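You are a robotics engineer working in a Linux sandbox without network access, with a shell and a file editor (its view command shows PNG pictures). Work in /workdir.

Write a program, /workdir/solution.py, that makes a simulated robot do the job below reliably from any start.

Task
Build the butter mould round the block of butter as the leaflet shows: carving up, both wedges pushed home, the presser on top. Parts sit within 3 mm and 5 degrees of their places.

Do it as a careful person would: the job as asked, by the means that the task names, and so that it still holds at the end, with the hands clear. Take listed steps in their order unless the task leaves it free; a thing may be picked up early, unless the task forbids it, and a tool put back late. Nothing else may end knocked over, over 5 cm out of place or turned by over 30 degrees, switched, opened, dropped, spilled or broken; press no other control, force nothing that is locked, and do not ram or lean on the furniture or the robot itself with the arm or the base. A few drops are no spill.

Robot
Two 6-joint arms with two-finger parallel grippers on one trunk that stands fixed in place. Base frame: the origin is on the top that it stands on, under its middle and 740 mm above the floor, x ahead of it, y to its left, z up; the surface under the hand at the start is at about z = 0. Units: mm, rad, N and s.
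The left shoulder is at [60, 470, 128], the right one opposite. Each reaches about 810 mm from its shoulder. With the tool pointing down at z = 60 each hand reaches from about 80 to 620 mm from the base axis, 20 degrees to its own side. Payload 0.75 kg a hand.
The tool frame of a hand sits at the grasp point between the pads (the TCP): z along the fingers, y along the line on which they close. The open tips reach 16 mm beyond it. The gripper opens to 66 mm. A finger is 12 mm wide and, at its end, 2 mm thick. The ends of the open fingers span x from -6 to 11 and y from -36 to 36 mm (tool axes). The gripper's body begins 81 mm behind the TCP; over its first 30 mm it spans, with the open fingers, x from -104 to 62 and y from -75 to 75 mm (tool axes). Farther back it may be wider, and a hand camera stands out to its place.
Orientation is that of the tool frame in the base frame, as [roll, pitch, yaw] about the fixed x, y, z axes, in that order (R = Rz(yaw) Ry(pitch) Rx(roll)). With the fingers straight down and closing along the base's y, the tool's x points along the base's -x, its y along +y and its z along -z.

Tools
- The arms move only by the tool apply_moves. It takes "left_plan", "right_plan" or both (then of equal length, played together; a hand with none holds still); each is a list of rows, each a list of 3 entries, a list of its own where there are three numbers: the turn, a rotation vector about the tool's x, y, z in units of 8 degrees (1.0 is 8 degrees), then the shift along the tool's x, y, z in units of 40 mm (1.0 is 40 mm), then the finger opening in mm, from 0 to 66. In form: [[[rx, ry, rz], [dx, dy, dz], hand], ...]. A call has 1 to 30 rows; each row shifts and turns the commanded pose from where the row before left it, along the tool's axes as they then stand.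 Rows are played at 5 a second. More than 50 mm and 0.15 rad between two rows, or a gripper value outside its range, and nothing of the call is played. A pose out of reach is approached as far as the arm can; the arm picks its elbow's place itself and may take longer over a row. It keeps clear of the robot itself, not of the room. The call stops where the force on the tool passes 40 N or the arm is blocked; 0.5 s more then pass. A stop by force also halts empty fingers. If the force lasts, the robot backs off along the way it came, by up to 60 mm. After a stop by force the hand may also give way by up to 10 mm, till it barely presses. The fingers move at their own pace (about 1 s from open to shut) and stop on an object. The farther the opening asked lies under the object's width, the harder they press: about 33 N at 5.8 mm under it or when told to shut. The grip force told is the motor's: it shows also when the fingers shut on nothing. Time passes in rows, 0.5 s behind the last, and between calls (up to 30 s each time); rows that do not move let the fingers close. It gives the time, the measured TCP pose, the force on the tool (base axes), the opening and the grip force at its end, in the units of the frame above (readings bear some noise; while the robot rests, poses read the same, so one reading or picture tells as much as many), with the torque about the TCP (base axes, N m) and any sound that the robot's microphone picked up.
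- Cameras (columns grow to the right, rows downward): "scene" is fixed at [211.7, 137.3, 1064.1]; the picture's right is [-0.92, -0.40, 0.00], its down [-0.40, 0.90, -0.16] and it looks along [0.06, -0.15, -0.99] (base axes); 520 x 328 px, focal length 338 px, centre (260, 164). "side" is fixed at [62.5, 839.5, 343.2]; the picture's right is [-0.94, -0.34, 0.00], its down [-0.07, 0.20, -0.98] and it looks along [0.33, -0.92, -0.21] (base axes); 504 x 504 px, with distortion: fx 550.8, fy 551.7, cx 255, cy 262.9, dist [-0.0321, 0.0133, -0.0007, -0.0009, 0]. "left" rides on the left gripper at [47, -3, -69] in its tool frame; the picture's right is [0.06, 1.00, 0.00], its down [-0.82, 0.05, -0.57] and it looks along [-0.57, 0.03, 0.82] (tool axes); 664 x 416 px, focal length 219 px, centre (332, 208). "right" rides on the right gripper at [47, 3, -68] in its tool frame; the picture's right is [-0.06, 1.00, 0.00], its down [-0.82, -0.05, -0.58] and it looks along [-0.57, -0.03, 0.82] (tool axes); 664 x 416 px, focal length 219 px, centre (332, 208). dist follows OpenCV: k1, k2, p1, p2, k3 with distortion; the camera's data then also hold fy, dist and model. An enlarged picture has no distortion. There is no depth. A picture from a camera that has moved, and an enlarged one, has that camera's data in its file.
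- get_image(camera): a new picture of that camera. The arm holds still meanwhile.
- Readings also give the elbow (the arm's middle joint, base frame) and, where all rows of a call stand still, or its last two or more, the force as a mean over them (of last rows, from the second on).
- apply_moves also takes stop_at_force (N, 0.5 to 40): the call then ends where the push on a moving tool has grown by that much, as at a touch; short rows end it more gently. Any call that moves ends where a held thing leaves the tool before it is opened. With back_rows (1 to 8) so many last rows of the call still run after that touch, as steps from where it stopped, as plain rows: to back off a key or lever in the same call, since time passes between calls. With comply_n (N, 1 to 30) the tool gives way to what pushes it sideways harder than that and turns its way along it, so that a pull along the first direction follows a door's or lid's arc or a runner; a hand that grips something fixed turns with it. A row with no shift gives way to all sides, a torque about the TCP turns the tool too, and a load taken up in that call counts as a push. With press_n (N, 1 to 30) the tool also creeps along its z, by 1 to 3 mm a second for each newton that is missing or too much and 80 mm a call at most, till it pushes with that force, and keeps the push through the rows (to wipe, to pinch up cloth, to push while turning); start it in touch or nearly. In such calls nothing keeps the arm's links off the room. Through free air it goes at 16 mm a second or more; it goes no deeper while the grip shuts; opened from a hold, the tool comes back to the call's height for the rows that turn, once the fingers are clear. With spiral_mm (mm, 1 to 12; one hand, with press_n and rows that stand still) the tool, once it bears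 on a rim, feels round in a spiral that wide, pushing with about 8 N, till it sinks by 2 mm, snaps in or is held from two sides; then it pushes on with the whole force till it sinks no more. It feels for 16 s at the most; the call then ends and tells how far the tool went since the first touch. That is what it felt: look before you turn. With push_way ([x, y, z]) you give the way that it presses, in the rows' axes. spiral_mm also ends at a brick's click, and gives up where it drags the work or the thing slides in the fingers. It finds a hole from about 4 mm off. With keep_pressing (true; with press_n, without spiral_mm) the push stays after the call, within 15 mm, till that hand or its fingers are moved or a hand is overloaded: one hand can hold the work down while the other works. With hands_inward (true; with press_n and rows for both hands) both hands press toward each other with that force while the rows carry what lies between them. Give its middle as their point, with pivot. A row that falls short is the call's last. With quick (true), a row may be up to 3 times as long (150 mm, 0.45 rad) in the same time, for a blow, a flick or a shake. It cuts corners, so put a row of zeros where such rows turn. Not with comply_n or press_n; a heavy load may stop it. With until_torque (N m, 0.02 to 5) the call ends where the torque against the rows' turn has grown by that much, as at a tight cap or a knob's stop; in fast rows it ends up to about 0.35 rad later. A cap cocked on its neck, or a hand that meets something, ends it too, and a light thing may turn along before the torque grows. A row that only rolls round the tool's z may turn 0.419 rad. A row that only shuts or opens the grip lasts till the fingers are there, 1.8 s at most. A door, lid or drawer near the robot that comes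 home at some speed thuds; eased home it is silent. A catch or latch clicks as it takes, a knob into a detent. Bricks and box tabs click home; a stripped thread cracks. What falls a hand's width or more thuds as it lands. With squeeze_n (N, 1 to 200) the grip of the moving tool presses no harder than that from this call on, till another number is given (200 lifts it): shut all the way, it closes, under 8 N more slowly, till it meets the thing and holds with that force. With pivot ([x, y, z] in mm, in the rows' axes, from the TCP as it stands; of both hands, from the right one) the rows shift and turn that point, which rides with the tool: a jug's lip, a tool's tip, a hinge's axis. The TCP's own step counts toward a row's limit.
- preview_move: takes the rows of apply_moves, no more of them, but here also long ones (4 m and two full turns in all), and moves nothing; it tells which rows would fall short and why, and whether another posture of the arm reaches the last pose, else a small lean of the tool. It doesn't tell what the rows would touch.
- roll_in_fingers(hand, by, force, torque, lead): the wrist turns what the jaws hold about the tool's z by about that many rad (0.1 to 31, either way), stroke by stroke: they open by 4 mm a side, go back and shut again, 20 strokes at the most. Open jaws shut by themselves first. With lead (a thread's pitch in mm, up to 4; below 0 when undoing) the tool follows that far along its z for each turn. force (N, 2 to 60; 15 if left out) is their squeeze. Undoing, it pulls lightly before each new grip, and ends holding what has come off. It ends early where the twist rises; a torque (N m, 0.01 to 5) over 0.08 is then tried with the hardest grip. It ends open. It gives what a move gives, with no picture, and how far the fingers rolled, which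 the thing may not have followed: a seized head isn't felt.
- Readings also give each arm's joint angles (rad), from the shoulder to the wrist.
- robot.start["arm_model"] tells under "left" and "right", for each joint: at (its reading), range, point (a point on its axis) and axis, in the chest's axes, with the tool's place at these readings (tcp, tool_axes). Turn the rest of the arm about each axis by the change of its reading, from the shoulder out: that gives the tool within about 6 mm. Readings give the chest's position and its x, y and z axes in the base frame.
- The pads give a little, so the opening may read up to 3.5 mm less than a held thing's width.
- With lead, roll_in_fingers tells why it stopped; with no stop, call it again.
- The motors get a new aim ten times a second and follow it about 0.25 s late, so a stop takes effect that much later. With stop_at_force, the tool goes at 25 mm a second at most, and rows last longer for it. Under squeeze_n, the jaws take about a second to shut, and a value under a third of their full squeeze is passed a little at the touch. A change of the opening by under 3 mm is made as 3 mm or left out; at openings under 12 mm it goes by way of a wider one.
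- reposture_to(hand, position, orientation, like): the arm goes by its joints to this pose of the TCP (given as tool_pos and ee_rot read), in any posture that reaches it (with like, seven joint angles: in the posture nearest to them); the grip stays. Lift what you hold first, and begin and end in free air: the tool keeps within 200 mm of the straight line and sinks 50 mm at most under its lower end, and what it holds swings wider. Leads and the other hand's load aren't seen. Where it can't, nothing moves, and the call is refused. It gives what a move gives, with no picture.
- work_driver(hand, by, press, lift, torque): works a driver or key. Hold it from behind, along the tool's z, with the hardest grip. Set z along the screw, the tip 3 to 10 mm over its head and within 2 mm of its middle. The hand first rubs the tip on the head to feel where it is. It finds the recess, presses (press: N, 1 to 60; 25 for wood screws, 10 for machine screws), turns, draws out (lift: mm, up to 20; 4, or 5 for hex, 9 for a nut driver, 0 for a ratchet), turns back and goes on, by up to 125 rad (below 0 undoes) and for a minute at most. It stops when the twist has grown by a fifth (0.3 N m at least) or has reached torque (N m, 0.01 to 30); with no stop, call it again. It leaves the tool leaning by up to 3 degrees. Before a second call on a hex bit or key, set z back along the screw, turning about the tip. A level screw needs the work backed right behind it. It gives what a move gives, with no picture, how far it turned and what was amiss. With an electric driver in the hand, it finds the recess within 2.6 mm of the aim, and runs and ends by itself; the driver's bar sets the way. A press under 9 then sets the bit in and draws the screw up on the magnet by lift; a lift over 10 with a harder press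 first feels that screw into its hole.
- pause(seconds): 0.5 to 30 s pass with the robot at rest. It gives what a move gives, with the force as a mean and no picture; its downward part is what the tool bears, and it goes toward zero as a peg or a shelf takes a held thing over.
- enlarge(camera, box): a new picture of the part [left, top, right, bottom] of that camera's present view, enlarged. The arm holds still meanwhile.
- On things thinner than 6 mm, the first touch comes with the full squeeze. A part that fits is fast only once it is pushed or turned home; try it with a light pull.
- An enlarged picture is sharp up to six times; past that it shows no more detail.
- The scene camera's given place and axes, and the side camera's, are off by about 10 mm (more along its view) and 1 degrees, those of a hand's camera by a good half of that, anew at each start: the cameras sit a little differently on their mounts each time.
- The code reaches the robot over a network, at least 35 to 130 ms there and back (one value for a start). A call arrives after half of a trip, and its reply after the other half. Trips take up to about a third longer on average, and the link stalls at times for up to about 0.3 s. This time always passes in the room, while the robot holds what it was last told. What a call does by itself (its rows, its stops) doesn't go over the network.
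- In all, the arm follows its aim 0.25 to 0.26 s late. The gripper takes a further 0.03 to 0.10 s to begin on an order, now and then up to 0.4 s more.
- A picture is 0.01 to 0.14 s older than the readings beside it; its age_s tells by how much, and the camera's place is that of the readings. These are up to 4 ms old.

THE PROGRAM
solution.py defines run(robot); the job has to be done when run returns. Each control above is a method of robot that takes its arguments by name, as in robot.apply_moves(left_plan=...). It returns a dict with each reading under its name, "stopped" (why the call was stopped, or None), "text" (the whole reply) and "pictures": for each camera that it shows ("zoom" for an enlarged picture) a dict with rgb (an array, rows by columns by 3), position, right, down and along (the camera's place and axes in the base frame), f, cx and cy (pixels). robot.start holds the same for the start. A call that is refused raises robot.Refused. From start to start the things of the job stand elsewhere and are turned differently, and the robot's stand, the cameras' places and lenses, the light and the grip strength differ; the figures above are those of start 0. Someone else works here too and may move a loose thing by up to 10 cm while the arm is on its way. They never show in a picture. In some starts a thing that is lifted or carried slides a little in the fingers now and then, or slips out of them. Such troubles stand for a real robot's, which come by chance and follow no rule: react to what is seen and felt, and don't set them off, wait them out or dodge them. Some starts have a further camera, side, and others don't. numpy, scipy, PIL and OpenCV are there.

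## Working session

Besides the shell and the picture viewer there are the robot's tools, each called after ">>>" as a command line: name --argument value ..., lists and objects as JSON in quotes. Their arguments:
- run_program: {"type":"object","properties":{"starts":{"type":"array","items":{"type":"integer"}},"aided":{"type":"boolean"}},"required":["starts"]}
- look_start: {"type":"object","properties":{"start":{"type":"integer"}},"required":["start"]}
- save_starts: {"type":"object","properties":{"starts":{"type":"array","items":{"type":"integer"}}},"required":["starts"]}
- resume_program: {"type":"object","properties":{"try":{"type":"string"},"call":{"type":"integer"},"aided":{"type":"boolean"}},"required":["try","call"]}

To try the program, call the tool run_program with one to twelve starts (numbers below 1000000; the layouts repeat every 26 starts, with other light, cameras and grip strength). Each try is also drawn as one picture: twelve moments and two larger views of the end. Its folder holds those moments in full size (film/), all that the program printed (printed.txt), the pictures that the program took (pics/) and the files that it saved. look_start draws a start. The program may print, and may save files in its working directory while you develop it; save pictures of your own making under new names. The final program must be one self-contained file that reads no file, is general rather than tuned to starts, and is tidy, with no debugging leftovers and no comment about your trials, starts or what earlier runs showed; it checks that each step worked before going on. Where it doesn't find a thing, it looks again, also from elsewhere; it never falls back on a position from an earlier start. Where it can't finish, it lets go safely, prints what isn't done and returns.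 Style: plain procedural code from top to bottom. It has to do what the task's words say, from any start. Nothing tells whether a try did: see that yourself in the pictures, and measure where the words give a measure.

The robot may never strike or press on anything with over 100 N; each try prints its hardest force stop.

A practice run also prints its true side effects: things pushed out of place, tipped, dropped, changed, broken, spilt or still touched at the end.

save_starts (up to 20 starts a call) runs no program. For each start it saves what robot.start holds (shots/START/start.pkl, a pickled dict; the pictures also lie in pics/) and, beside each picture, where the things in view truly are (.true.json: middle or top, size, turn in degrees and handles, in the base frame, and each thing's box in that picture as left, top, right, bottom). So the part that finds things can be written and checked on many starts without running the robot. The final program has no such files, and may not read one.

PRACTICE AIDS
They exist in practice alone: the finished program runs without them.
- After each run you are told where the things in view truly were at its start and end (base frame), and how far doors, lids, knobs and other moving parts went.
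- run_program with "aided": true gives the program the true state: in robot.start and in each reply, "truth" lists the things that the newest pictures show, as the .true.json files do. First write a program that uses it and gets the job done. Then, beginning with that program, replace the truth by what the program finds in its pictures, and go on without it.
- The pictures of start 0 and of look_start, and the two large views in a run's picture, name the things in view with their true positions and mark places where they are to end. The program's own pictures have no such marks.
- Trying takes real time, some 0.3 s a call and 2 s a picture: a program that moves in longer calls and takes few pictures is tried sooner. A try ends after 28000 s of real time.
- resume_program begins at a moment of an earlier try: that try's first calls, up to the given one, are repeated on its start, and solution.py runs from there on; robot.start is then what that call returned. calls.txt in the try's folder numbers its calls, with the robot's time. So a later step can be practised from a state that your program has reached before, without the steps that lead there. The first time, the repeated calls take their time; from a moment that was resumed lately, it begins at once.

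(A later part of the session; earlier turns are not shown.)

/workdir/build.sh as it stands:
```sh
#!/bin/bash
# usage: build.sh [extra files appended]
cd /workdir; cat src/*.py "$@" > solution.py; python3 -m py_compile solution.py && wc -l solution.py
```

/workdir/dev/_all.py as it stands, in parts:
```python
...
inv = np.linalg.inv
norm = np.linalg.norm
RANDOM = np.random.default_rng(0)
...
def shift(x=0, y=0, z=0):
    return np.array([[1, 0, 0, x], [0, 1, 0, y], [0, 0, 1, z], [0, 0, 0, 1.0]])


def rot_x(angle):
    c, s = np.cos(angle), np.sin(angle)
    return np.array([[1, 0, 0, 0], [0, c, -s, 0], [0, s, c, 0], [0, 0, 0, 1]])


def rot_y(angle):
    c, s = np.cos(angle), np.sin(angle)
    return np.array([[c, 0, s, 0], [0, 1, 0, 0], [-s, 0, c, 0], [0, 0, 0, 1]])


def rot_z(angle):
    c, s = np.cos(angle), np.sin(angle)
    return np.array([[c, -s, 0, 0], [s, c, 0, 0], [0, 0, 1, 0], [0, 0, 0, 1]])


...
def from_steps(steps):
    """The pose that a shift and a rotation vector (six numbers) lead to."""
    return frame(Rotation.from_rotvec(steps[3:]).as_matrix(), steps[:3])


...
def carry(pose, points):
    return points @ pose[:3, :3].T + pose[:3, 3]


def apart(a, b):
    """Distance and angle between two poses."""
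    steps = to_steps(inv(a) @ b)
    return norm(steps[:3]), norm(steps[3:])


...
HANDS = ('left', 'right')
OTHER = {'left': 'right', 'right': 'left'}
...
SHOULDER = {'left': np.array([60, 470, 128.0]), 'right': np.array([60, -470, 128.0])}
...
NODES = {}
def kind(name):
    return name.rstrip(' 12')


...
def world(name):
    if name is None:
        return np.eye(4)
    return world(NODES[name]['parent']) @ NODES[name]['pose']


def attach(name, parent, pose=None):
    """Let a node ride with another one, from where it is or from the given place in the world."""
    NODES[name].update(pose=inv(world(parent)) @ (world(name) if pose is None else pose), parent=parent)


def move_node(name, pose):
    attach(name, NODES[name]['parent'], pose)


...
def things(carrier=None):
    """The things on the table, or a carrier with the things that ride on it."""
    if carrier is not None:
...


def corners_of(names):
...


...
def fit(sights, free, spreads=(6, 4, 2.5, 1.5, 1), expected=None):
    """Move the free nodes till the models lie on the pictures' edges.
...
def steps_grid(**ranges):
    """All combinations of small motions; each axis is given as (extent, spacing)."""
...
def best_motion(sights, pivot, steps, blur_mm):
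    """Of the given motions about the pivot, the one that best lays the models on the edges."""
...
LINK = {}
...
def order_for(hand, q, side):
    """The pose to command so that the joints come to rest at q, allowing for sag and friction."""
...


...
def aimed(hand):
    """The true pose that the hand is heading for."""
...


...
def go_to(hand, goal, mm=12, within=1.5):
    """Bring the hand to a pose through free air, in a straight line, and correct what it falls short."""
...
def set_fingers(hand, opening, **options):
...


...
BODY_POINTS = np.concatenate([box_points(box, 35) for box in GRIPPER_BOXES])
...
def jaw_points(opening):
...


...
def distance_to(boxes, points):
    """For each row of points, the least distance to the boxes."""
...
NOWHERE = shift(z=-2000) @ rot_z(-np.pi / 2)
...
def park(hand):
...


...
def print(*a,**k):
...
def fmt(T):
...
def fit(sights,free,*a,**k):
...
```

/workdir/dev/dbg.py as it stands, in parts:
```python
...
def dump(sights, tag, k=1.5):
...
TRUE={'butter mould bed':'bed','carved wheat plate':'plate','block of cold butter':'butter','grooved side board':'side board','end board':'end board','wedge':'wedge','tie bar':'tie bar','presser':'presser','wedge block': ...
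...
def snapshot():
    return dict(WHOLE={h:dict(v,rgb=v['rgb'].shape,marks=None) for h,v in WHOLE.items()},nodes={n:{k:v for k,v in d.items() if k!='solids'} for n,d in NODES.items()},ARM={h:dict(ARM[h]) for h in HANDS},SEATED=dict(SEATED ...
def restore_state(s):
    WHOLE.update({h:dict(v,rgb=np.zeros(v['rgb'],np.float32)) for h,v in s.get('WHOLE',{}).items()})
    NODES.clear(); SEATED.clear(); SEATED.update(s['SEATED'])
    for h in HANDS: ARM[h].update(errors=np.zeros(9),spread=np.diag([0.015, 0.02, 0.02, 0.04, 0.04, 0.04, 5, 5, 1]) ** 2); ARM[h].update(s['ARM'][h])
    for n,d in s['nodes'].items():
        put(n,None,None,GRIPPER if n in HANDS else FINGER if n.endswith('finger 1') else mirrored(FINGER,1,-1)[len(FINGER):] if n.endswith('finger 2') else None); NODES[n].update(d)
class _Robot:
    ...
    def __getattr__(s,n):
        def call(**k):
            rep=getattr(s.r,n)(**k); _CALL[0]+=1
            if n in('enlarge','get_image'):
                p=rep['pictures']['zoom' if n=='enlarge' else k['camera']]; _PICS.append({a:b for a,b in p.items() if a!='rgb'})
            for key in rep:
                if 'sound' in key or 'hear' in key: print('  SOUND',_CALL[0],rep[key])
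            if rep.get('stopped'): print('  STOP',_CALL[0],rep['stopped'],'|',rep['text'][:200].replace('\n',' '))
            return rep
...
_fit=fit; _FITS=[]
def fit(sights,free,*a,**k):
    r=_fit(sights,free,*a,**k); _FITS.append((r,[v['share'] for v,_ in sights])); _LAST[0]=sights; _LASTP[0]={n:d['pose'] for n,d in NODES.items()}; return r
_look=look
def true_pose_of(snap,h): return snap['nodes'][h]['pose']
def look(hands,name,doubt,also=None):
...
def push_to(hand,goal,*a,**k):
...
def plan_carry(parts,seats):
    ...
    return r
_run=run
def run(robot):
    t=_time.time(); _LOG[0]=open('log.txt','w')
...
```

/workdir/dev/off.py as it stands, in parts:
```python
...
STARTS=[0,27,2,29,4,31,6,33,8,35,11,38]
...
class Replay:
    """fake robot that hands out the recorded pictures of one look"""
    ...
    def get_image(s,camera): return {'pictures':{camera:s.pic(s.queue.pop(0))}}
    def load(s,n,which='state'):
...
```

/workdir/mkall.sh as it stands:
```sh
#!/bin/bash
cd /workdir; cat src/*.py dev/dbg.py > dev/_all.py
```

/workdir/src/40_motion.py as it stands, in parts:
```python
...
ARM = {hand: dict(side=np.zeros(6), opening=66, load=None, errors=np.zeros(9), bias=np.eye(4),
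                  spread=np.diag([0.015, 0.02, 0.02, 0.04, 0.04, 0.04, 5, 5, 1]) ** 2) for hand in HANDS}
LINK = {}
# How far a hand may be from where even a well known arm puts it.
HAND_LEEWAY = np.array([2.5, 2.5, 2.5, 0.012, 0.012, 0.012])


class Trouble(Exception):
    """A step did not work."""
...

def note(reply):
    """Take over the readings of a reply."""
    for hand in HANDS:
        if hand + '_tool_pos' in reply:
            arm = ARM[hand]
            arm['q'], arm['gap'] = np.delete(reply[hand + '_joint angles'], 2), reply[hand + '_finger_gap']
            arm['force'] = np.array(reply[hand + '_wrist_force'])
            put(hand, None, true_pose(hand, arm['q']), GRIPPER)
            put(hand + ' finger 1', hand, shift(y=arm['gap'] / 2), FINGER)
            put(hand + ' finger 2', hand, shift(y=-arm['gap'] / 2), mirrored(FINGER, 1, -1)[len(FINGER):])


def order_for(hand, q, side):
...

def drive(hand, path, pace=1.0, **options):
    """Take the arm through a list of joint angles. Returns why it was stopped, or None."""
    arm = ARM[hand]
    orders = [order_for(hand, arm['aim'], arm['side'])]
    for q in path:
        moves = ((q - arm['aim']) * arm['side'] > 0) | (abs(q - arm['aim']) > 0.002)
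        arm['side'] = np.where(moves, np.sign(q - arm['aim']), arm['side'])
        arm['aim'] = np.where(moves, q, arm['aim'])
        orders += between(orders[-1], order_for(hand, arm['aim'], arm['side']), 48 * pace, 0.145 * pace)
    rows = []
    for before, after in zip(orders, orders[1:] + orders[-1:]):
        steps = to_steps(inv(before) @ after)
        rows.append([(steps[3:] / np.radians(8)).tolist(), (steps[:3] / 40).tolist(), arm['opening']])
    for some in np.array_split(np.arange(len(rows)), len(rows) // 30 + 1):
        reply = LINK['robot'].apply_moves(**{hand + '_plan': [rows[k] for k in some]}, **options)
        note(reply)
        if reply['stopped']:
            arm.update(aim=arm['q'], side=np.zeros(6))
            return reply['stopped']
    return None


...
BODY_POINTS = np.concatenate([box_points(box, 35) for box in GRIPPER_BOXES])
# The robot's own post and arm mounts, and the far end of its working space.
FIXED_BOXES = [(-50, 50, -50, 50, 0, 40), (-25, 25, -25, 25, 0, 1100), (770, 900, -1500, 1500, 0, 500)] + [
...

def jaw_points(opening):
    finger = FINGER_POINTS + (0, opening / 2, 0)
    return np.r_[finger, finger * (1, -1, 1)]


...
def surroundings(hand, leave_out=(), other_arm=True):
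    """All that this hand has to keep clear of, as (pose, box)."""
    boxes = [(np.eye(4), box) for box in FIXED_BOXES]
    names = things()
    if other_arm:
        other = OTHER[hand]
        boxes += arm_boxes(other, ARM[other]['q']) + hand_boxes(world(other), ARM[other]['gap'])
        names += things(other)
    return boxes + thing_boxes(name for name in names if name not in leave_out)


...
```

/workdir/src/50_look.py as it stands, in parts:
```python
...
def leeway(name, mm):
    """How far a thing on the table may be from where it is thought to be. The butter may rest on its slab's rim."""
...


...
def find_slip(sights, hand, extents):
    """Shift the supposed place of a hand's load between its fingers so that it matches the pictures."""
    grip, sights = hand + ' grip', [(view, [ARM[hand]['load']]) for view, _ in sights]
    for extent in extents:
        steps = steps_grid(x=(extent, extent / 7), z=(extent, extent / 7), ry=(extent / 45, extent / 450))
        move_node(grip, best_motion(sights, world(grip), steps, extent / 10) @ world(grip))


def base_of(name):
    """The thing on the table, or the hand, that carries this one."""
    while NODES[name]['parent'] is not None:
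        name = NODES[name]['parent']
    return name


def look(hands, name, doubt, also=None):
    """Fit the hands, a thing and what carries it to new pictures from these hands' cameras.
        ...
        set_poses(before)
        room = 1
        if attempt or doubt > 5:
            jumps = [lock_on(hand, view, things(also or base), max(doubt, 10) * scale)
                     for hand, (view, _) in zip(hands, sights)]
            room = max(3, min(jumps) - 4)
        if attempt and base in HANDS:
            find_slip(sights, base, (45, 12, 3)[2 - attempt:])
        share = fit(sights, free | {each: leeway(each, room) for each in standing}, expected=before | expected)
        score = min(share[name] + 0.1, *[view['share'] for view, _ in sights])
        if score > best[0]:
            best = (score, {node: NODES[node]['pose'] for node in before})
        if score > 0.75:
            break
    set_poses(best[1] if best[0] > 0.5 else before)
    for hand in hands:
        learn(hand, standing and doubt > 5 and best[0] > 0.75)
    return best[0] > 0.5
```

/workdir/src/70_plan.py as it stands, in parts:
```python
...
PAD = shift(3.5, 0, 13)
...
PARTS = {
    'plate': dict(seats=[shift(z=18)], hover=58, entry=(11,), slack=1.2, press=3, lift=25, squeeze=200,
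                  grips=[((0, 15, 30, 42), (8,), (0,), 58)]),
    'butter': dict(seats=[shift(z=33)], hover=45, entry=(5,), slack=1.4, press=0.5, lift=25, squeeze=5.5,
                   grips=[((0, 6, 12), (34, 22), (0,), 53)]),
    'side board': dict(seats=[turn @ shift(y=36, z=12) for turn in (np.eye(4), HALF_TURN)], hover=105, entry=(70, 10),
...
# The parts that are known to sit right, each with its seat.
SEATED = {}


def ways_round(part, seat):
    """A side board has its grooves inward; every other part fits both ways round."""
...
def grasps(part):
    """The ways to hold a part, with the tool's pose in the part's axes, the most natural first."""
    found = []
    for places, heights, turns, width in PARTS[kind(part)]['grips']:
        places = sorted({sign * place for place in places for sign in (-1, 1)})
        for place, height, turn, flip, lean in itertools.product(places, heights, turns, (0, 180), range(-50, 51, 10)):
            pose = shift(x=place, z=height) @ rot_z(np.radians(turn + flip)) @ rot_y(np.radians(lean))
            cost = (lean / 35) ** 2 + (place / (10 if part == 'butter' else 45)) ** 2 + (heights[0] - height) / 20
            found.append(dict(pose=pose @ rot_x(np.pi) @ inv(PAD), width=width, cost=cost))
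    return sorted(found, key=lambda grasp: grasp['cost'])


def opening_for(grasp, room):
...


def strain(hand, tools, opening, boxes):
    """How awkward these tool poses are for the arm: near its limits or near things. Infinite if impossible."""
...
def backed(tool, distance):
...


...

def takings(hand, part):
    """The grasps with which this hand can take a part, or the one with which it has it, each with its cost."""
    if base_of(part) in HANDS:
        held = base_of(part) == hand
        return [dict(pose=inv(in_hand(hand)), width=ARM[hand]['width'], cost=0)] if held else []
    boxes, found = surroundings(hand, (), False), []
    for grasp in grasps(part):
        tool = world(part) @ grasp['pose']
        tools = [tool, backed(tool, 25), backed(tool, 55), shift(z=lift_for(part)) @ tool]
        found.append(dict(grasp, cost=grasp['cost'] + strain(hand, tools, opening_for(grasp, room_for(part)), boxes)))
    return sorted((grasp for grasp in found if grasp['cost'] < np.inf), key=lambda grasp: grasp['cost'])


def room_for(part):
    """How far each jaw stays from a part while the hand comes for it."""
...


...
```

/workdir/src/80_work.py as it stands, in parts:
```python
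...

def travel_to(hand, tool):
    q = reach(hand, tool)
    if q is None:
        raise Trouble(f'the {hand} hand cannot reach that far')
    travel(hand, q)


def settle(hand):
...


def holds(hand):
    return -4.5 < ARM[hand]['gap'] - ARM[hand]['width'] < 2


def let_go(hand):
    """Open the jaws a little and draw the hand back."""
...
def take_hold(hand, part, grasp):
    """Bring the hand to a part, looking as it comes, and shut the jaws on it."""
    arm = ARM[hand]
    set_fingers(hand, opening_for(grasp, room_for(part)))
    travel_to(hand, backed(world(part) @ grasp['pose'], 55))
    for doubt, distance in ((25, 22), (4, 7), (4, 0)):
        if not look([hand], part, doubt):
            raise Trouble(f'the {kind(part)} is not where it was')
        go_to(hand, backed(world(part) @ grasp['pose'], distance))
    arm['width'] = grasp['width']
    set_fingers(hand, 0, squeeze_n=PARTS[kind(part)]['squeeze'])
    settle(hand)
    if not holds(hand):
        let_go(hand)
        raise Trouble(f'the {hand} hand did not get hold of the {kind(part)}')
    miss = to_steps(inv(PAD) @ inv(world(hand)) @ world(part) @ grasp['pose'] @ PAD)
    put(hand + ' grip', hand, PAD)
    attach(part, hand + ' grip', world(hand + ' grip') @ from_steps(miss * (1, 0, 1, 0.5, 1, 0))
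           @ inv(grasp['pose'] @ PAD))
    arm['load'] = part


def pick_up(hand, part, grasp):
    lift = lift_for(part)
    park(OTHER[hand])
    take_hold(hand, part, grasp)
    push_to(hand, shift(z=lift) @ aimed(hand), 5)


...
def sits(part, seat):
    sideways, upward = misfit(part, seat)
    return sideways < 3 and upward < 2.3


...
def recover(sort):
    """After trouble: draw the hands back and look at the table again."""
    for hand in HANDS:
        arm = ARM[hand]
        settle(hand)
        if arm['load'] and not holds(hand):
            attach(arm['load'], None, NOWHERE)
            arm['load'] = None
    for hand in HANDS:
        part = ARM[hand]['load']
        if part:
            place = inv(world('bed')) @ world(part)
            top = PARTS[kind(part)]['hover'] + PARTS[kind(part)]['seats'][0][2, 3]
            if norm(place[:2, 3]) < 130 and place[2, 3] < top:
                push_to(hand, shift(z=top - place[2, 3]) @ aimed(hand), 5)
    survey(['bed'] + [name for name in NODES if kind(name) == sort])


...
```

View /workdir/m.png

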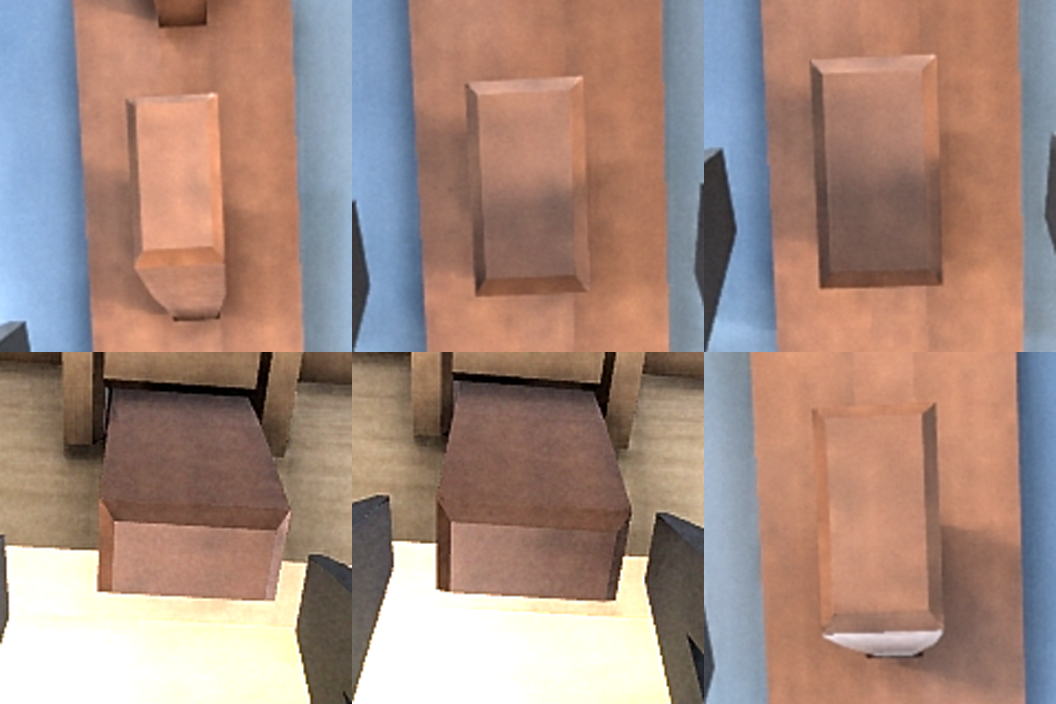

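```bash
cd /workdir && python3 - <<'E'
import re
def sub(f,a,b,n=1):
    s=open(f).read(); assert s.count(a)>=1,(f,a); open(f,'w').write(s.replace(a,b) if n==0 else s.replace(a,b,n))
m='src/40_motion.py'
s=open(m).read()
i=s.index("# The robot's own post and arm mounts"); j=s.index("def jaw_points")
s=s[:i]+'''# The robot's own post, the far end of its working space, and the round feet of its arms.
FIXED_BOXES = [(np.eye(4), box) for box in ((-50, 50, -50, 50, 0, 40), (-25, 25, -25, 25, 0, 1100),
                                            (770, 900, -1500, 1500, 0, 500))]
FIXED_BOXES += [(shift(*SHOULDER[hand][:2]) @ rot_z(turn), box) for hand in HANDS
                for turn in np.radians(range(0, 180, 30)) for box in ((-108, 108, -29, 29, 0, 82), (-56, 56, -15, 15, 0, 160))]


'''+s[j:]
s=s.replace("    boxes = [(np.eye(4), box) for box in FIXED_BOXES]\n","    boxes = list(FIXED_BOXES)\n")
s=s.replace('''        note(reply)
        if reply['stopped']:
            arm.update(aim=arm['q'], side=np.zeros(6))
            return reply['stopped']
''','''        note(reply)
        if reply['stopped']:
            arm.update(aim=arm['q'], side=np.zeros(6))
        for each in HANDS:
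            if ARM[each]['load'] and (not holds(each) or 'left the tool' in str(reply['stopped']) and each == hand):
                part, ARM[each]['load'] = ARM[each]['load'], None
                attach(part, None)
                LOST.append(part)
                raise Trouble(f'the {kind(part)} slipped out of the {each} hand')
        if reply['stopped']:
            return reply['stopped']
''')
s=s.replace('''def drive(hand''','''def holds(hand):
    return -4.5 < ARM[hand]['gap'] - ARM[hand]['width'] < 2.5


def drive(hand''')
s=s.replace("LINK = {}\n","LINK = {}\n# The parts that have slipped out of a hand and have not been seen since.\nLOST = []\n")
open(m,'w').write(s)
w='src/80_work.py'
sub(w,'''def holds(hand):
    return -4.5 < ARM[hand]['gap'] - ARM[hand]['width'] < 2


''','')
l='src/50_look.py'
sub(l,'''def base_of(name):''','''def shake(sights, name, node, scatter):
    """Fit one thing again from several starting poses, in case it has settled on the wrong edges."""
    sights, start, fits = [(dict(view), [name]) for view, _ in sights], NODES[node]['pose'], []
    middle = shift(*carry(inv(world(node)), corners_of([name]).mean(0)))
    for size in (0, *[1] * 9):
        NODES[node]['pose'] = start @ middle @ from_steps(size * RANDOM.normal(0, scatter)) @ inv(middle)
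        share = fit(sights, {node: scatter}, (4, 2.5, 1.5), {node: start})[name]
        fits.append((share - 0.03 * size, NODES[node]['pose']))
    NODES[node]['pose'] = max(fits, key=lambda pair: pair[0])[1]


def base_of(name):''')
sub(l,'''        share = fit(sights, free | {each: leeway(each, room) for each in standing}, expected=before | expected)
''','''        free |= {each: leeway(each, room) for each in standing}
        share = fit(sights, free, expected=before | expected)
        if name not in standing and share[name] < 0.72 and share['all'] > 0.7:
            node = name if name in free else NODES[name]['parent']
            shake(sights, name, node, free[node])
            share = fit(sights, free, (1.5, 1), before | expected)
''')
E
./mkall.sh; cat > dev/x2.py <<'E'
exec(open('/workdir/dev/off.py').read())
R=Replay('020_start135')
for n in (53,54,59,60,61,62,63,70,72):
    t=time.time(); a=R.load(n); R.look(n); print('     %.1fs'%(time.time()-t),fmt(inv(NODES[a[1]]['home'])@NODES[a[1]]['pose']) if not base_of(a[1]) in HANDS else fmt(inv(world('bed'))@world(a[1])))
E
cd /tmp && python3 /workdir/dev/x2.py
```

```text
  look053 c0  0.64 v0.84 / 0.65 v0.65 / 0.63 v0.63 / 0.65 v0.65 / 0.38 v0.38 / 0.32 v0.32 / 0.73 v0.73 / 0.47 v0.47 / 0.64 v0.64 / 0.49 v0.49 / 0.67 v0.67 / 0.72 v0.85 r[-0.8 0.8 1.5|-0.2 -0.0 -0.1] go
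     0.9s [0.1 -0.1 -0.1|0.2 0.2 0.2]
  look054 c0  0.55 v0.80 / 0.55 v0.55 / 0.08 v0.08 / 0.46 v0.46 / 0.45 v0.45 / 0.18 v0.18 / 0.43 v0.43 / 0.52 v0.52 / 0.57 v0.57 / 0.78 v0.78 / 0.43 v0.43 / 0.77 v0.86 go
     0.4s [-0.0 -0.0 -0.9|0.1 0.2 0.2]
  look059 c0  0.68 v0.91,0.93 / 0.68 v0.60,0.73 / 0.48 v0.28,0.63 / 0.54 v0.46,0.57 / 0.48 v0.47,0.46 / 0.70 v0.62,0.73 / 0.69 v0.61,0.73 / 0.30 v0.28,0.31 / 0.51 v0.39,0.60 / 0.51 v0.38,0.60 / 0.71 v0.65,0.73 / 0.69 v0.91,0.93 go
     2.5s [2.4 44.7 17.8|3.5 -5.0 -179.5]
  look060 c0  0.70 v0.92,0.91 / 0.71 v0.63,0.73 / 0.41 v0.20,0.58 / 0.55 v0.41,0.64 / 0.72 v0.63,0.76 / 0.60 v0.42,0.74 / 0.74 v0.63,0.79 / 0.71 v0.63,0.75 / 0.56 v0.33,0.74 / 0.69 v0.68,0.66 / 0.72 v0.63,0.76 / 0.71 v0.92,0.91 go
     2.9s [1.0 44.9 22.8|4.0 -5.2 -179.1]
  look061 c0  0.39 v0.92,0.88 / 0.49 v0.42,0.52 / 0.51 v0.51,0.48 / 0.28 v0.20,0.32 / 0.49 v0.15,0.72 / 0.53 v0.36,0.64 / 0.43 v0.50,0.35 / 0.43 v0.43,0.41 / 0.56 v0.42,0.63 / 0.38 v0.45,0.31 / 0.43 v0.38,0.44 / 0.51 v0.88,0.91 / 0.41 v0.92,0.89 / 0.44 v0.40,0.45 / 0.55 v0.52,0.55 / 0.46 v0.59,0.31 / 0.46 v0.45,0.43 / 0.52 v0.60,0.41 / 0.30 v0.22,0.34 / 0.61 v0.57,0.60 / 0.50 v0.55,0.43 / 0.42 v0.44,0.38 / 0.42 v0.36,0.44 / 0.67 v0.92,0.92 go
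     6.8s [-1.6 0.5 0.5|0.8 1.5 0.2]
  look062 c0  0.42 v0.83 / 0.70 v0.70 / 0.38 v0.38 / 0.71 v0.71 / 0.65 v0.65 / 0.70 v0.70 / 0.71 v0.71 / 0.38 v0.38 / 0.27 v0.27 / 0.50 v0.50 / 0.47 v0.47 / 0.71 v0.86 l[-0.5 -0.0 -0.7|0.2 0.2 0.0] go
     1.8s [-1.5 0.4 2.8|1.6 1.7 0.4]
  look063 c0  0.53 v0.83 / 0.52 v0.52 / 0.14 v0.14 / 0.52 v0.52 / 0.46 v0.46 / 0.70 v0.70 / 0.55 v0.55 / 0.42 v0.42 / 0.45 v0.45 / 0.70 v0.70 / 0.24 v0.24 / 0.70 v0.86 go
     1.9s [-1.3 1.4 -0.3|1.5 0.5 0.3]
  look070 c0  0.67 v0.94,0.88 / 0.68 v0.78,0.56 / 0.49 v0.72,0.27 / 0.62 v0.33,0.75 / 0.63 v0.70,0.52 / 0.65 v0.58,0.65 / 0.67 v0.78,0.53 / 0.65 v0.73,0.53 / 0.62 v0.33,0.75 / 0.62 v0.69,0.52 / 0.66 v0.56,0.67 / 0.62 v0.94,0.88 / 0.63 v0.95,0.88 / 0.64 v0.70,0.54 / 0.54 v0.27,0.69 / 0.72 v0.79,0.62 / 0.80 v0.78,0.76 / 0.73 v0.81,0.62 / 0.79 v0.78,0.75 / 0.81 v0.78,0.76 / 0.80 v0.78,0.76 / 0.66 v0.57,0.67 / 0.66 v0.59,0.66 / 0.80 v0.96,0.90 go
     6.0s [-1.7 0.6 -1.0|0.1 0.6 0.2]
  look072 c0  0.60 v0.77 / 0.61 v0.61 / 0.69 v0.69 / 0.22 v0.22 / 0.51 v0.51 / 0.62 v0.62 / 0.51 v0.51 / 0.61 v0.61 / 0.52 v0.52 / 0.48 v0.48 / 0.62 v0.62 / 0.67 v0.79 go
     0.4s [-0.1 -0.1 -0.4|-0.1 -0.1 0.0]
```

```bash
cd /workdir && python3 - <<'E'
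def sub(f,a,b,n=1):
    s=open(f).read(); assert s.count(a)>=1,(f,a); open(f,'w').write(s.replace(a,b) if n==0 else s.replace(a,b,n))
p='src/70_plan.py'; w='src/80_work.py'; d='dev/dbg.py'
sub(p,'''SEATED = {}
''','''SEATED = {}
# The grasps that have been tried: (hand, part, the tool's pose in the part's axes).
TRIED = []
''')
sub(p,'''def takings(hand, part):''','''def staleness(hand, part, grasp):
    """A cost for being like a grasp that has led to nothing before."""
    return sum(1.5 * np.exp(-(apart(pose, grasp['pose'])[1] / 0.3) ** 2) for *who, pose in TRIED if who == [hand, part])


def takings(hand, part):''')
sub(p,'''        found.append(dict(grasp, cost=grasp['cost'] + strain(hand, tools, opening_for(grasp, room_for(part)), boxes)))
''','''        cost = staleness(hand, part, grasp) + strain(hand, tools, opening_for(grasp, room_for(part)), boxes)
        found.append(dict(grasp, cost=grasp['cost'] + cost))
''')
sub(w,'''        go_to(hand, backed(world(part) @ grasp['pose'], distance))
    arm['width']''','''        try:
            go_to(hand, backed(world(part) @ grasp['pose'], distance))
        except Trouble:
            TRIED.append((hand, part, grasp['pose']))
            push_to(hand, backed(world(hand), 30))
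            raise
    arm['width']''')
sub(w,'''    return sideways < 3 and upward < 2.3
''','''    allowed = 3.3 if kind(part) == 'wedge' else 2.3
    return sideways < allowed + 0.7 and upward < allowed
''')
sub(w,'''    park(OTHER[hand])
    take_hold(hand, part, grasp)
''','''    park(OTHER[hand])
    ORIGIN[part] = dict(NODES[part])
    take_hold(hand, part, grasp)
''')
sub(w,'''def travel_to''','''ORIGIN = {}


def travel_to''')
sub(w,'''    for hand in HANDS:
        arm = ARM[hand]
        settle(hand)
        if arm['load'] and not holds(hand):
            attach(arm['load'], None, NOWHERE)
            arm['load'] = None
''','''    while LOST:
        part = LOST.pop()
        NODES[part].update(ORIGIN[part])
        for hand in HANDS:
            if norm(world(hand)[:3, 3] - world(part)[:3, 3]) < 200:
                set_fingers(hand, 40, squeeze_n=200)
                push_to(hand, shift(z=30) @ aimed(hand))
''')
sub(d,'''r=_fit(sights,free,*a,**k); _FITS.append(''','''r=_fit(sights,free,*a,**k)
    if len(free)==1 and 'camera' not in str(free) and list(free)[0] not in HANDS: return r
    _FITS.append(''')
sub(d,'''            if rep.get('stopped')''','''            if n=='apply_moves':
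                _TRAIL.append((_CALL[0],rep['t'],{h:(rep[h+'_tool_pos'],rep[h+'_finger_gap']) for h in HANDS}))
                for key in rep:
                    if 'out of reach' in key: print('  SHORT',_CALL[0],key[:5],str(rep[key])[-110:])
            if 'truth' in rep and n in('enlarge','get_image'): _TRUTH[0]=(_CALL[0],rep['truth'])
            if rep.get('stopped')''')
sub(d,"_N=[0];","_TRAIL=[]; _TRUTH=[None]; _N=[0];")
sub(d,'''_run=run
''','''_recover=recover
def recover(sort):
    _pickle.dump(snapshot(),open('state%03d.pkl'%_CALL[0],'wb'))
    lost=list(LOST)
    for p in lost: print('LOSTAT',p,fmt(world(p)),'from',fmt(world(ORIGIN[p]['parent'])@ORIGIN[p]['pose']),_TRAIL[-3:])
    try: _recover(sort)
    finally:
        if lost and _TRUTH[0]:
            LINK['robot'].get_image(camera='scene')
            for t in _TRUTH[0][1]:
                if TRUE.get(t['name'])==kind(lost[0]): print('TRUTH',{k:v for k,v in t.items() if k not in('box','handles')})
_run=run
''')
sub(d,"SEATED=dict(SEATED),call","SEATED=dict(SEATED),LOST=list(LOST),ORIGIN={p:{k:v for k,v in n.items() if k!='solids'} for p,n in ORIGIN.items()},call")
sub(d,"    NODES.clear(); SEATED.clear();","    LOST[:]=s.get('LOST',[]); ORIGIN.update(s.get('ORIGIN',{})); NODES.clear(); SEATED.clear();")
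E
./mkall.sh; cat dev/p1.py; cat > dev/x2.py <<'E'
exec(open('/workdir/dev/off.py').read())
VERB[0]=0
for run,c in (('020_start53',58),('020_start135',90),('020_start80',115)):
    restore_state(pickle.load(open(f'/workdir/runs/{run}/state{c:03d}.pkl','rb')))
    plan_carry(['butter'],PARTS['butter']['seats']); print(len(takings('left','butter')))
E
cd /tmp && python3 /workdir/dev/x2.py
```

```text
exec(open('dev/off.py').read())
VERB[0]=0
for s in STARTS[int(sys.argv[1])::2]:
    restore_state(pickle.load(open(f'dev/lay{s}.pkl','rb')))
    print('=====',s)
    for sort,how in PARTS.items():
        for _ in how['seats']:
            parts = [name for name in NODES if kind(name) == sort and name not in SEATED]
            seats = [seat for seat in PARTS[sort]['seats'] if all(norm(seat[:3, 3] - taken[:3, 3]) > 1 for taken in SEATED.values())]
            try: p=plan_carry(parts,seats)
            except Trouble as e: print('TROUBLE',e); p=dict(part=parts[0],seat=seats[0])
            put(p['part'],'bed',p['seat']); SEATED[p['part']]=p['seat']
PLAN c0 butter left 1.3 at[-6.  0. 34.] z[ 0.2 -0.  -1. ] x[1.  0.  0.2] 2s
57
PLAN c0 butter left 0.2 at[ 0.  0. 34.] z[ 0. -0. -1.] x[1. 0. 0.] 1s
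105
PLAN c0 butter left 0.5 at[ 0.  0. 34.] z[ 0.2 -0.  -1. ] x[1.  0.  0.2] 1s
173
```

```bash
cd /workdir && cat > dev/x2.py <<'E'
exec(open('/workdir/dev/off.py').read())
R=Replay('020_start135'); R.load(12,'after')
np.set_printoptions(precision=1)
for T in (world('left'),order_for('left',ARM['left']['aim'],ARM['left']['side'])):
  for pts in (jaw_points(66),BODY_POINTS):
    P=carry(T,pts); d=distance_to(FIXED_BOXES,P[:,None]); i=d.argmin(); print(d[i],pts[i],P[i]-(60,470,0))
D=pickle.load(open('/workdir/dev/selfcol.pkl','rb'))
r=np.array([[distance_to(FIXED_BOXES,carry(T,pts)[None])[0] for pts in (jaw_points(66),BODY_POINTS)] for T,q,s in D])
m=np.minimum(r[:,0]+2,r[:,1]-8); print(np.percentile(m,[0,10,50,90,97,100]))
for i in np.argsort(-m)[:12]: print(r[i],np.round(D[i][1],2).tolist(),D[i][0][2,3])
E
cd /tmp && python3 /workdir/dev/x2.py; grep -c . /workdir/runs/020_start135/calls.txt
```

```text
12.07249601460083 [ 20.   56.1 -36. ] [105.4  49.9  90.8]
43.95110585316035 [  25.   75. -112.] [ 80.5  60.1 164.6]
8.449228094040317 [ 20.   56.1 -36. ] [106.7  41.6  88.6]
38.72462924255357 [  25.   75. -112.] [ 79.5  51.8 161.5]
[-19.6  -9.4  -0.3   5.1   6.9  10. ]
[ 8.  18.8] [-0.06, -0.49, 2.73, -0.26, 0.78, 1.08] 40.0
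[ 5.9 38.8] [0.5, -0.36, 2.62, 0.11, 0.94, -2.19] 40.0
[ 5.5 35.7] [0.72, -0.39, 2.65, -0.12, 0.91, -1.33] 40.0
[ 5.3 25.2] [0.78, -0.21, 2.59, -0.27, 0.97, 2.44] 25.0
[ 5.2 22. ] [-0.44, -0.62, 2.59, 0.0, 1.17, 0.99] 90.0
[ 5.2 70.1] [0.52, -0.23, 2.41, 0.17, 1.48, 0.27] 90.0
[ 5.2 23.8] [-0.23, -0.34, 2.61, 0.61, 1.38, -2.44] 90.0
[ 4.5 23.1] [0.26, -0.57, 2.57, 0.18, 1.22, -2.08] 90.0
[ 4.4 33.1] [-1.11, -0.31, 2.61, 0.52, 1.15, 0.83] 60.0
[ 4.2 53.2] [0.95, -0.17, 2.49, -0.34, 1.3, -0.48] 60.0
[ 4.2 17.2] [-0.49, -0.63, 2.6, -0.02, 1.17, -1.77] 90.0
[ 4.1 36.4] [-0.56, -0.39, 2.64, 0.11, 0.92, -1.94] 40.0
705
```

```bash
cd /workdir && sed -i 's/((-108, 108, -29, 29, 0, 82), (-56, 56, -15, 15, 0, 160))/((-114, 114, -30, 30, 0, 90), (-58, 58, -15, 15, 0, 160))/' src/40_motion.py && ./mkall.sh && cat > dev/x2.py <<'E'
exec(open('/workdir/dev/off.py').read())
VERB[0]=0
for run,c in (('020_start53',58),('020_start135',90),('020_start80',115)):
    restore_state(pickle.load(open(f'/workdir/runs/{run}/state{c:03d}.pkl','rb')))
    plan_carry(['butter'],PARTS['butter']['seats']); print(len(takings('left','butter')))
for s in STARTS:
    restore_state(pickle.load(open(f'/workdir/dev/lay{s}.pkl','rb')))
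    print(s,'%.0f'%norm(world('butter')[:2,3]-(60,470)),len(takings('left','butter')),end=' '); plan_carry(['butter'],PARTS['butter']['seats'])
E
cd /tmp && python3 /workdir/dev/x2.py; cd /workdir; ./build.sh dev/dbg.py
```

```text
1793 solution.pyTraceback (most recent call last):
  File "/workdir/dev/x2.py", line 5, in <module>
    plan_carry(['butter'],PARTS['butter']['seats']); print(len(takings('left','butter')))
    ~~~~~~~~~~^^^^^^^^^^^^^^^^^^^^^^^^^^^^^^^^^^^^^
  File "<string>", line 1769, in plan_carry
  File "<string>", line 1374, in plan_carry
Trouble: neither hand can bring the butter to its place
```

```bash
cd /workdir && python3 - <<'E'
def sub(f,a,b,n=1):
    s=open(f).read(); assert s.count(a)>=1,(f,a); open(f,'w').write(s.replace(a,b) if n==0 else s.replace(a,b,n))
p='src/70_plan.py'; w='src/80_work.py'; l='src/50_look.py'
sub('src/40_motion.py','(-114, 114, -30, 30, 0, 90)','(-112, 112, -30, 30, 0, 87)')
s=open(p).read(); i=s.index("    found = []\n    for places, heights"); j=s.index("    return sorted(found, key=lambda grasp: grasp['cost'])")
s=s[:i]+'''    found, soft = [], part == 'butter'
    for places, heights, turns, width in PARTS[kind(part)]['grips']:
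        places = sorted({sign * place for place in places for sign in (-1, 1)})
        for place, height, turn, flip, lean, cant in itertools.product(
                places, heights, turns, (0, 180), range(-50, 51, 10), range(-12, 13, 6) if soft else [0]):
            pose = shift(x=place, z=height) @ rot_z(np.radians(turn + flip)) @ rot_y(np.radians(lean))
            cost = (lean / 35) ** 2 + (place / (10 if soft else 45)) ** 2 + (heights[0] - height) / 20 + abs(cant) / 8
            found.append(dict(pose=pose @ rot_x(np.pi + np.radians(cant)) @ inv(PAD), width=width, cost=cost))
'''+s[j:]
s=s.replace("grips=[((0, 6, 12), (34, 22), (0,), 53)]","grips=[((0, 6, 12), (33, 24), (0,), 53)]")
open(p,'w').write(s)
sub(l,'''        move_node(grip, best_motion(sights, world(grip), steps, extent / 10) @ world(grip))
''','''        move_node(grip, best_motion(sights, world(grip), steps, extent / 10) @ world(grip))
    steps = steps_grid(x=(2, 1), y=(2, 1), z=(2, 1), rx=(0.21, 0.03))
    move_node(grip, best_motion(sights, world(grip), steps, 0.6) @ world(grip))
''')
sub(w,'''            go_to(hand, backed(world(part) @ grasp['pose'], distance))
''','''            goal = backed(world(part) @ grasp['pose'], distance)
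            go_to(hand, goal)
            if apart(world(hand), goal)[0] > 4.5:
                raise Trouble(f'the {hand} hand cannot get to the {kind(part)}')
''')
E
./mkall.sh; cat >> dev/x2.py <<'E'
for a in (0,0.3,0.6):
    move_node('butter',shift(60+158,470,3)@rot_z(np.pi/2+a)); 
    for n in things():
        if n!='butter' and NODES[n]['parent'] is None and norm(world(n)[:2,3]-(218,470))<150: move_node(n,NOWHERE)
    plan_carry(['butter'],PARTS['butter']['seats'])
E
cd /tmp && python3 /workdir/dev/x2.py; cd /workdir; ./build.sh dev/dbg.py
```

```text
PLAN c0 butter left 2.0 at[-6.  0. 33.] z[ 0.2 -0.1 -1. ] x[1.  0.  0.2] 8s
177
PLAN c0 butter left 0.3 at[ 0.  0. 33.] z[ 0.2 -0.  -1. ] x[1.  0.  0.2] 6s
400
PLAN c0 butter left 0.5 at[ 0.  0. 33.] z[-0.2  0.  -1. ] x[-1.   0.   0.2] 10s
805
0 222 476 PLAN c0 butter left 0.5 at[ 0.  0. 33.] z[ 0.3  0.  -0.9] x[-0.9  0.  -0.3] 5s
27 167 301 PLAN c0 butter left 1.5 at[ 0.  0. 33.] z[ 0.3 -0.1 -0.9] x[-0.9  0.  -0.3] 10s
2 205 815 PLAN c0 butter left 0.4 at[ 0.  0. 33.] z[ 0.2 -0.  -1. ] x[1.  0.  0.2] 11s
29 222 957 PLAN c0 butter left 1.8 at[ 0.  0. 33.] z[ 0.6 -0.  -0.8] x[0.8 0.  0.6] 9s
4 225 550 PLAN c0 butter left 0.2 at[ 0.  0. 33.] z[ 0.  0. -1.] x[-1.  0.  0.] 8s
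31 167 493 PLAN c0 butter left 0.2 at[ 0.  0. 33.] z[ 0. -0. -1.] x[1. 0. 0.] 7s
6 184 521 PLAN c0 butter left 0.2 at[ 0.  0. 33.] z[ 0.  0. -1.] x[-1.  0.  0.] 6s
33 197 538 PLAN c0 butter left 1.5 at[ 0.  0. 33.] z[-0.5  0.  -0.9] x[-0.9  0.   0.5] 8s
8 237 750 PLAN c0 butter left 0.3 at[ 0.  0. 33.] z[-0.2  0.  -1. ] x[-1.   0.   0.2] 9s
35 162 375 PLAN c0 butter left 1.4 at[ 0.  0. 33.] z[-0.5  0.  -0.9] x[-0.9  0.   0.5] 8s
11 173 242 PLAN c0 butter left 0.2 at[ 0.  0. 33.] z[ 0. -0. -1.] x[1. 0. 0.] 4s
38 205 817 PLAN c0 butter left 0.2 at[ 0.  0. 33.] z[ 0.  0. -1.] x[-1.  0.  0.] 9s
PLAN c0 butter left 2.6 at[ 0.  0. 33.] z[ 0.   0.2 -1. ] x[1. 0. 0.] 10s
PLAN c0 butter left 2.4 at[-6.  0. 33.] z[ 0.6 -0.  -0.8] x[0.8 0.  0.6] 9s
PLAN c0 butter left 0.9 at[-6.  0. 33.] z[ 0.3 -0.  -0.9] x[0.9 0.  0.3] 8s
1799 solution.py
```

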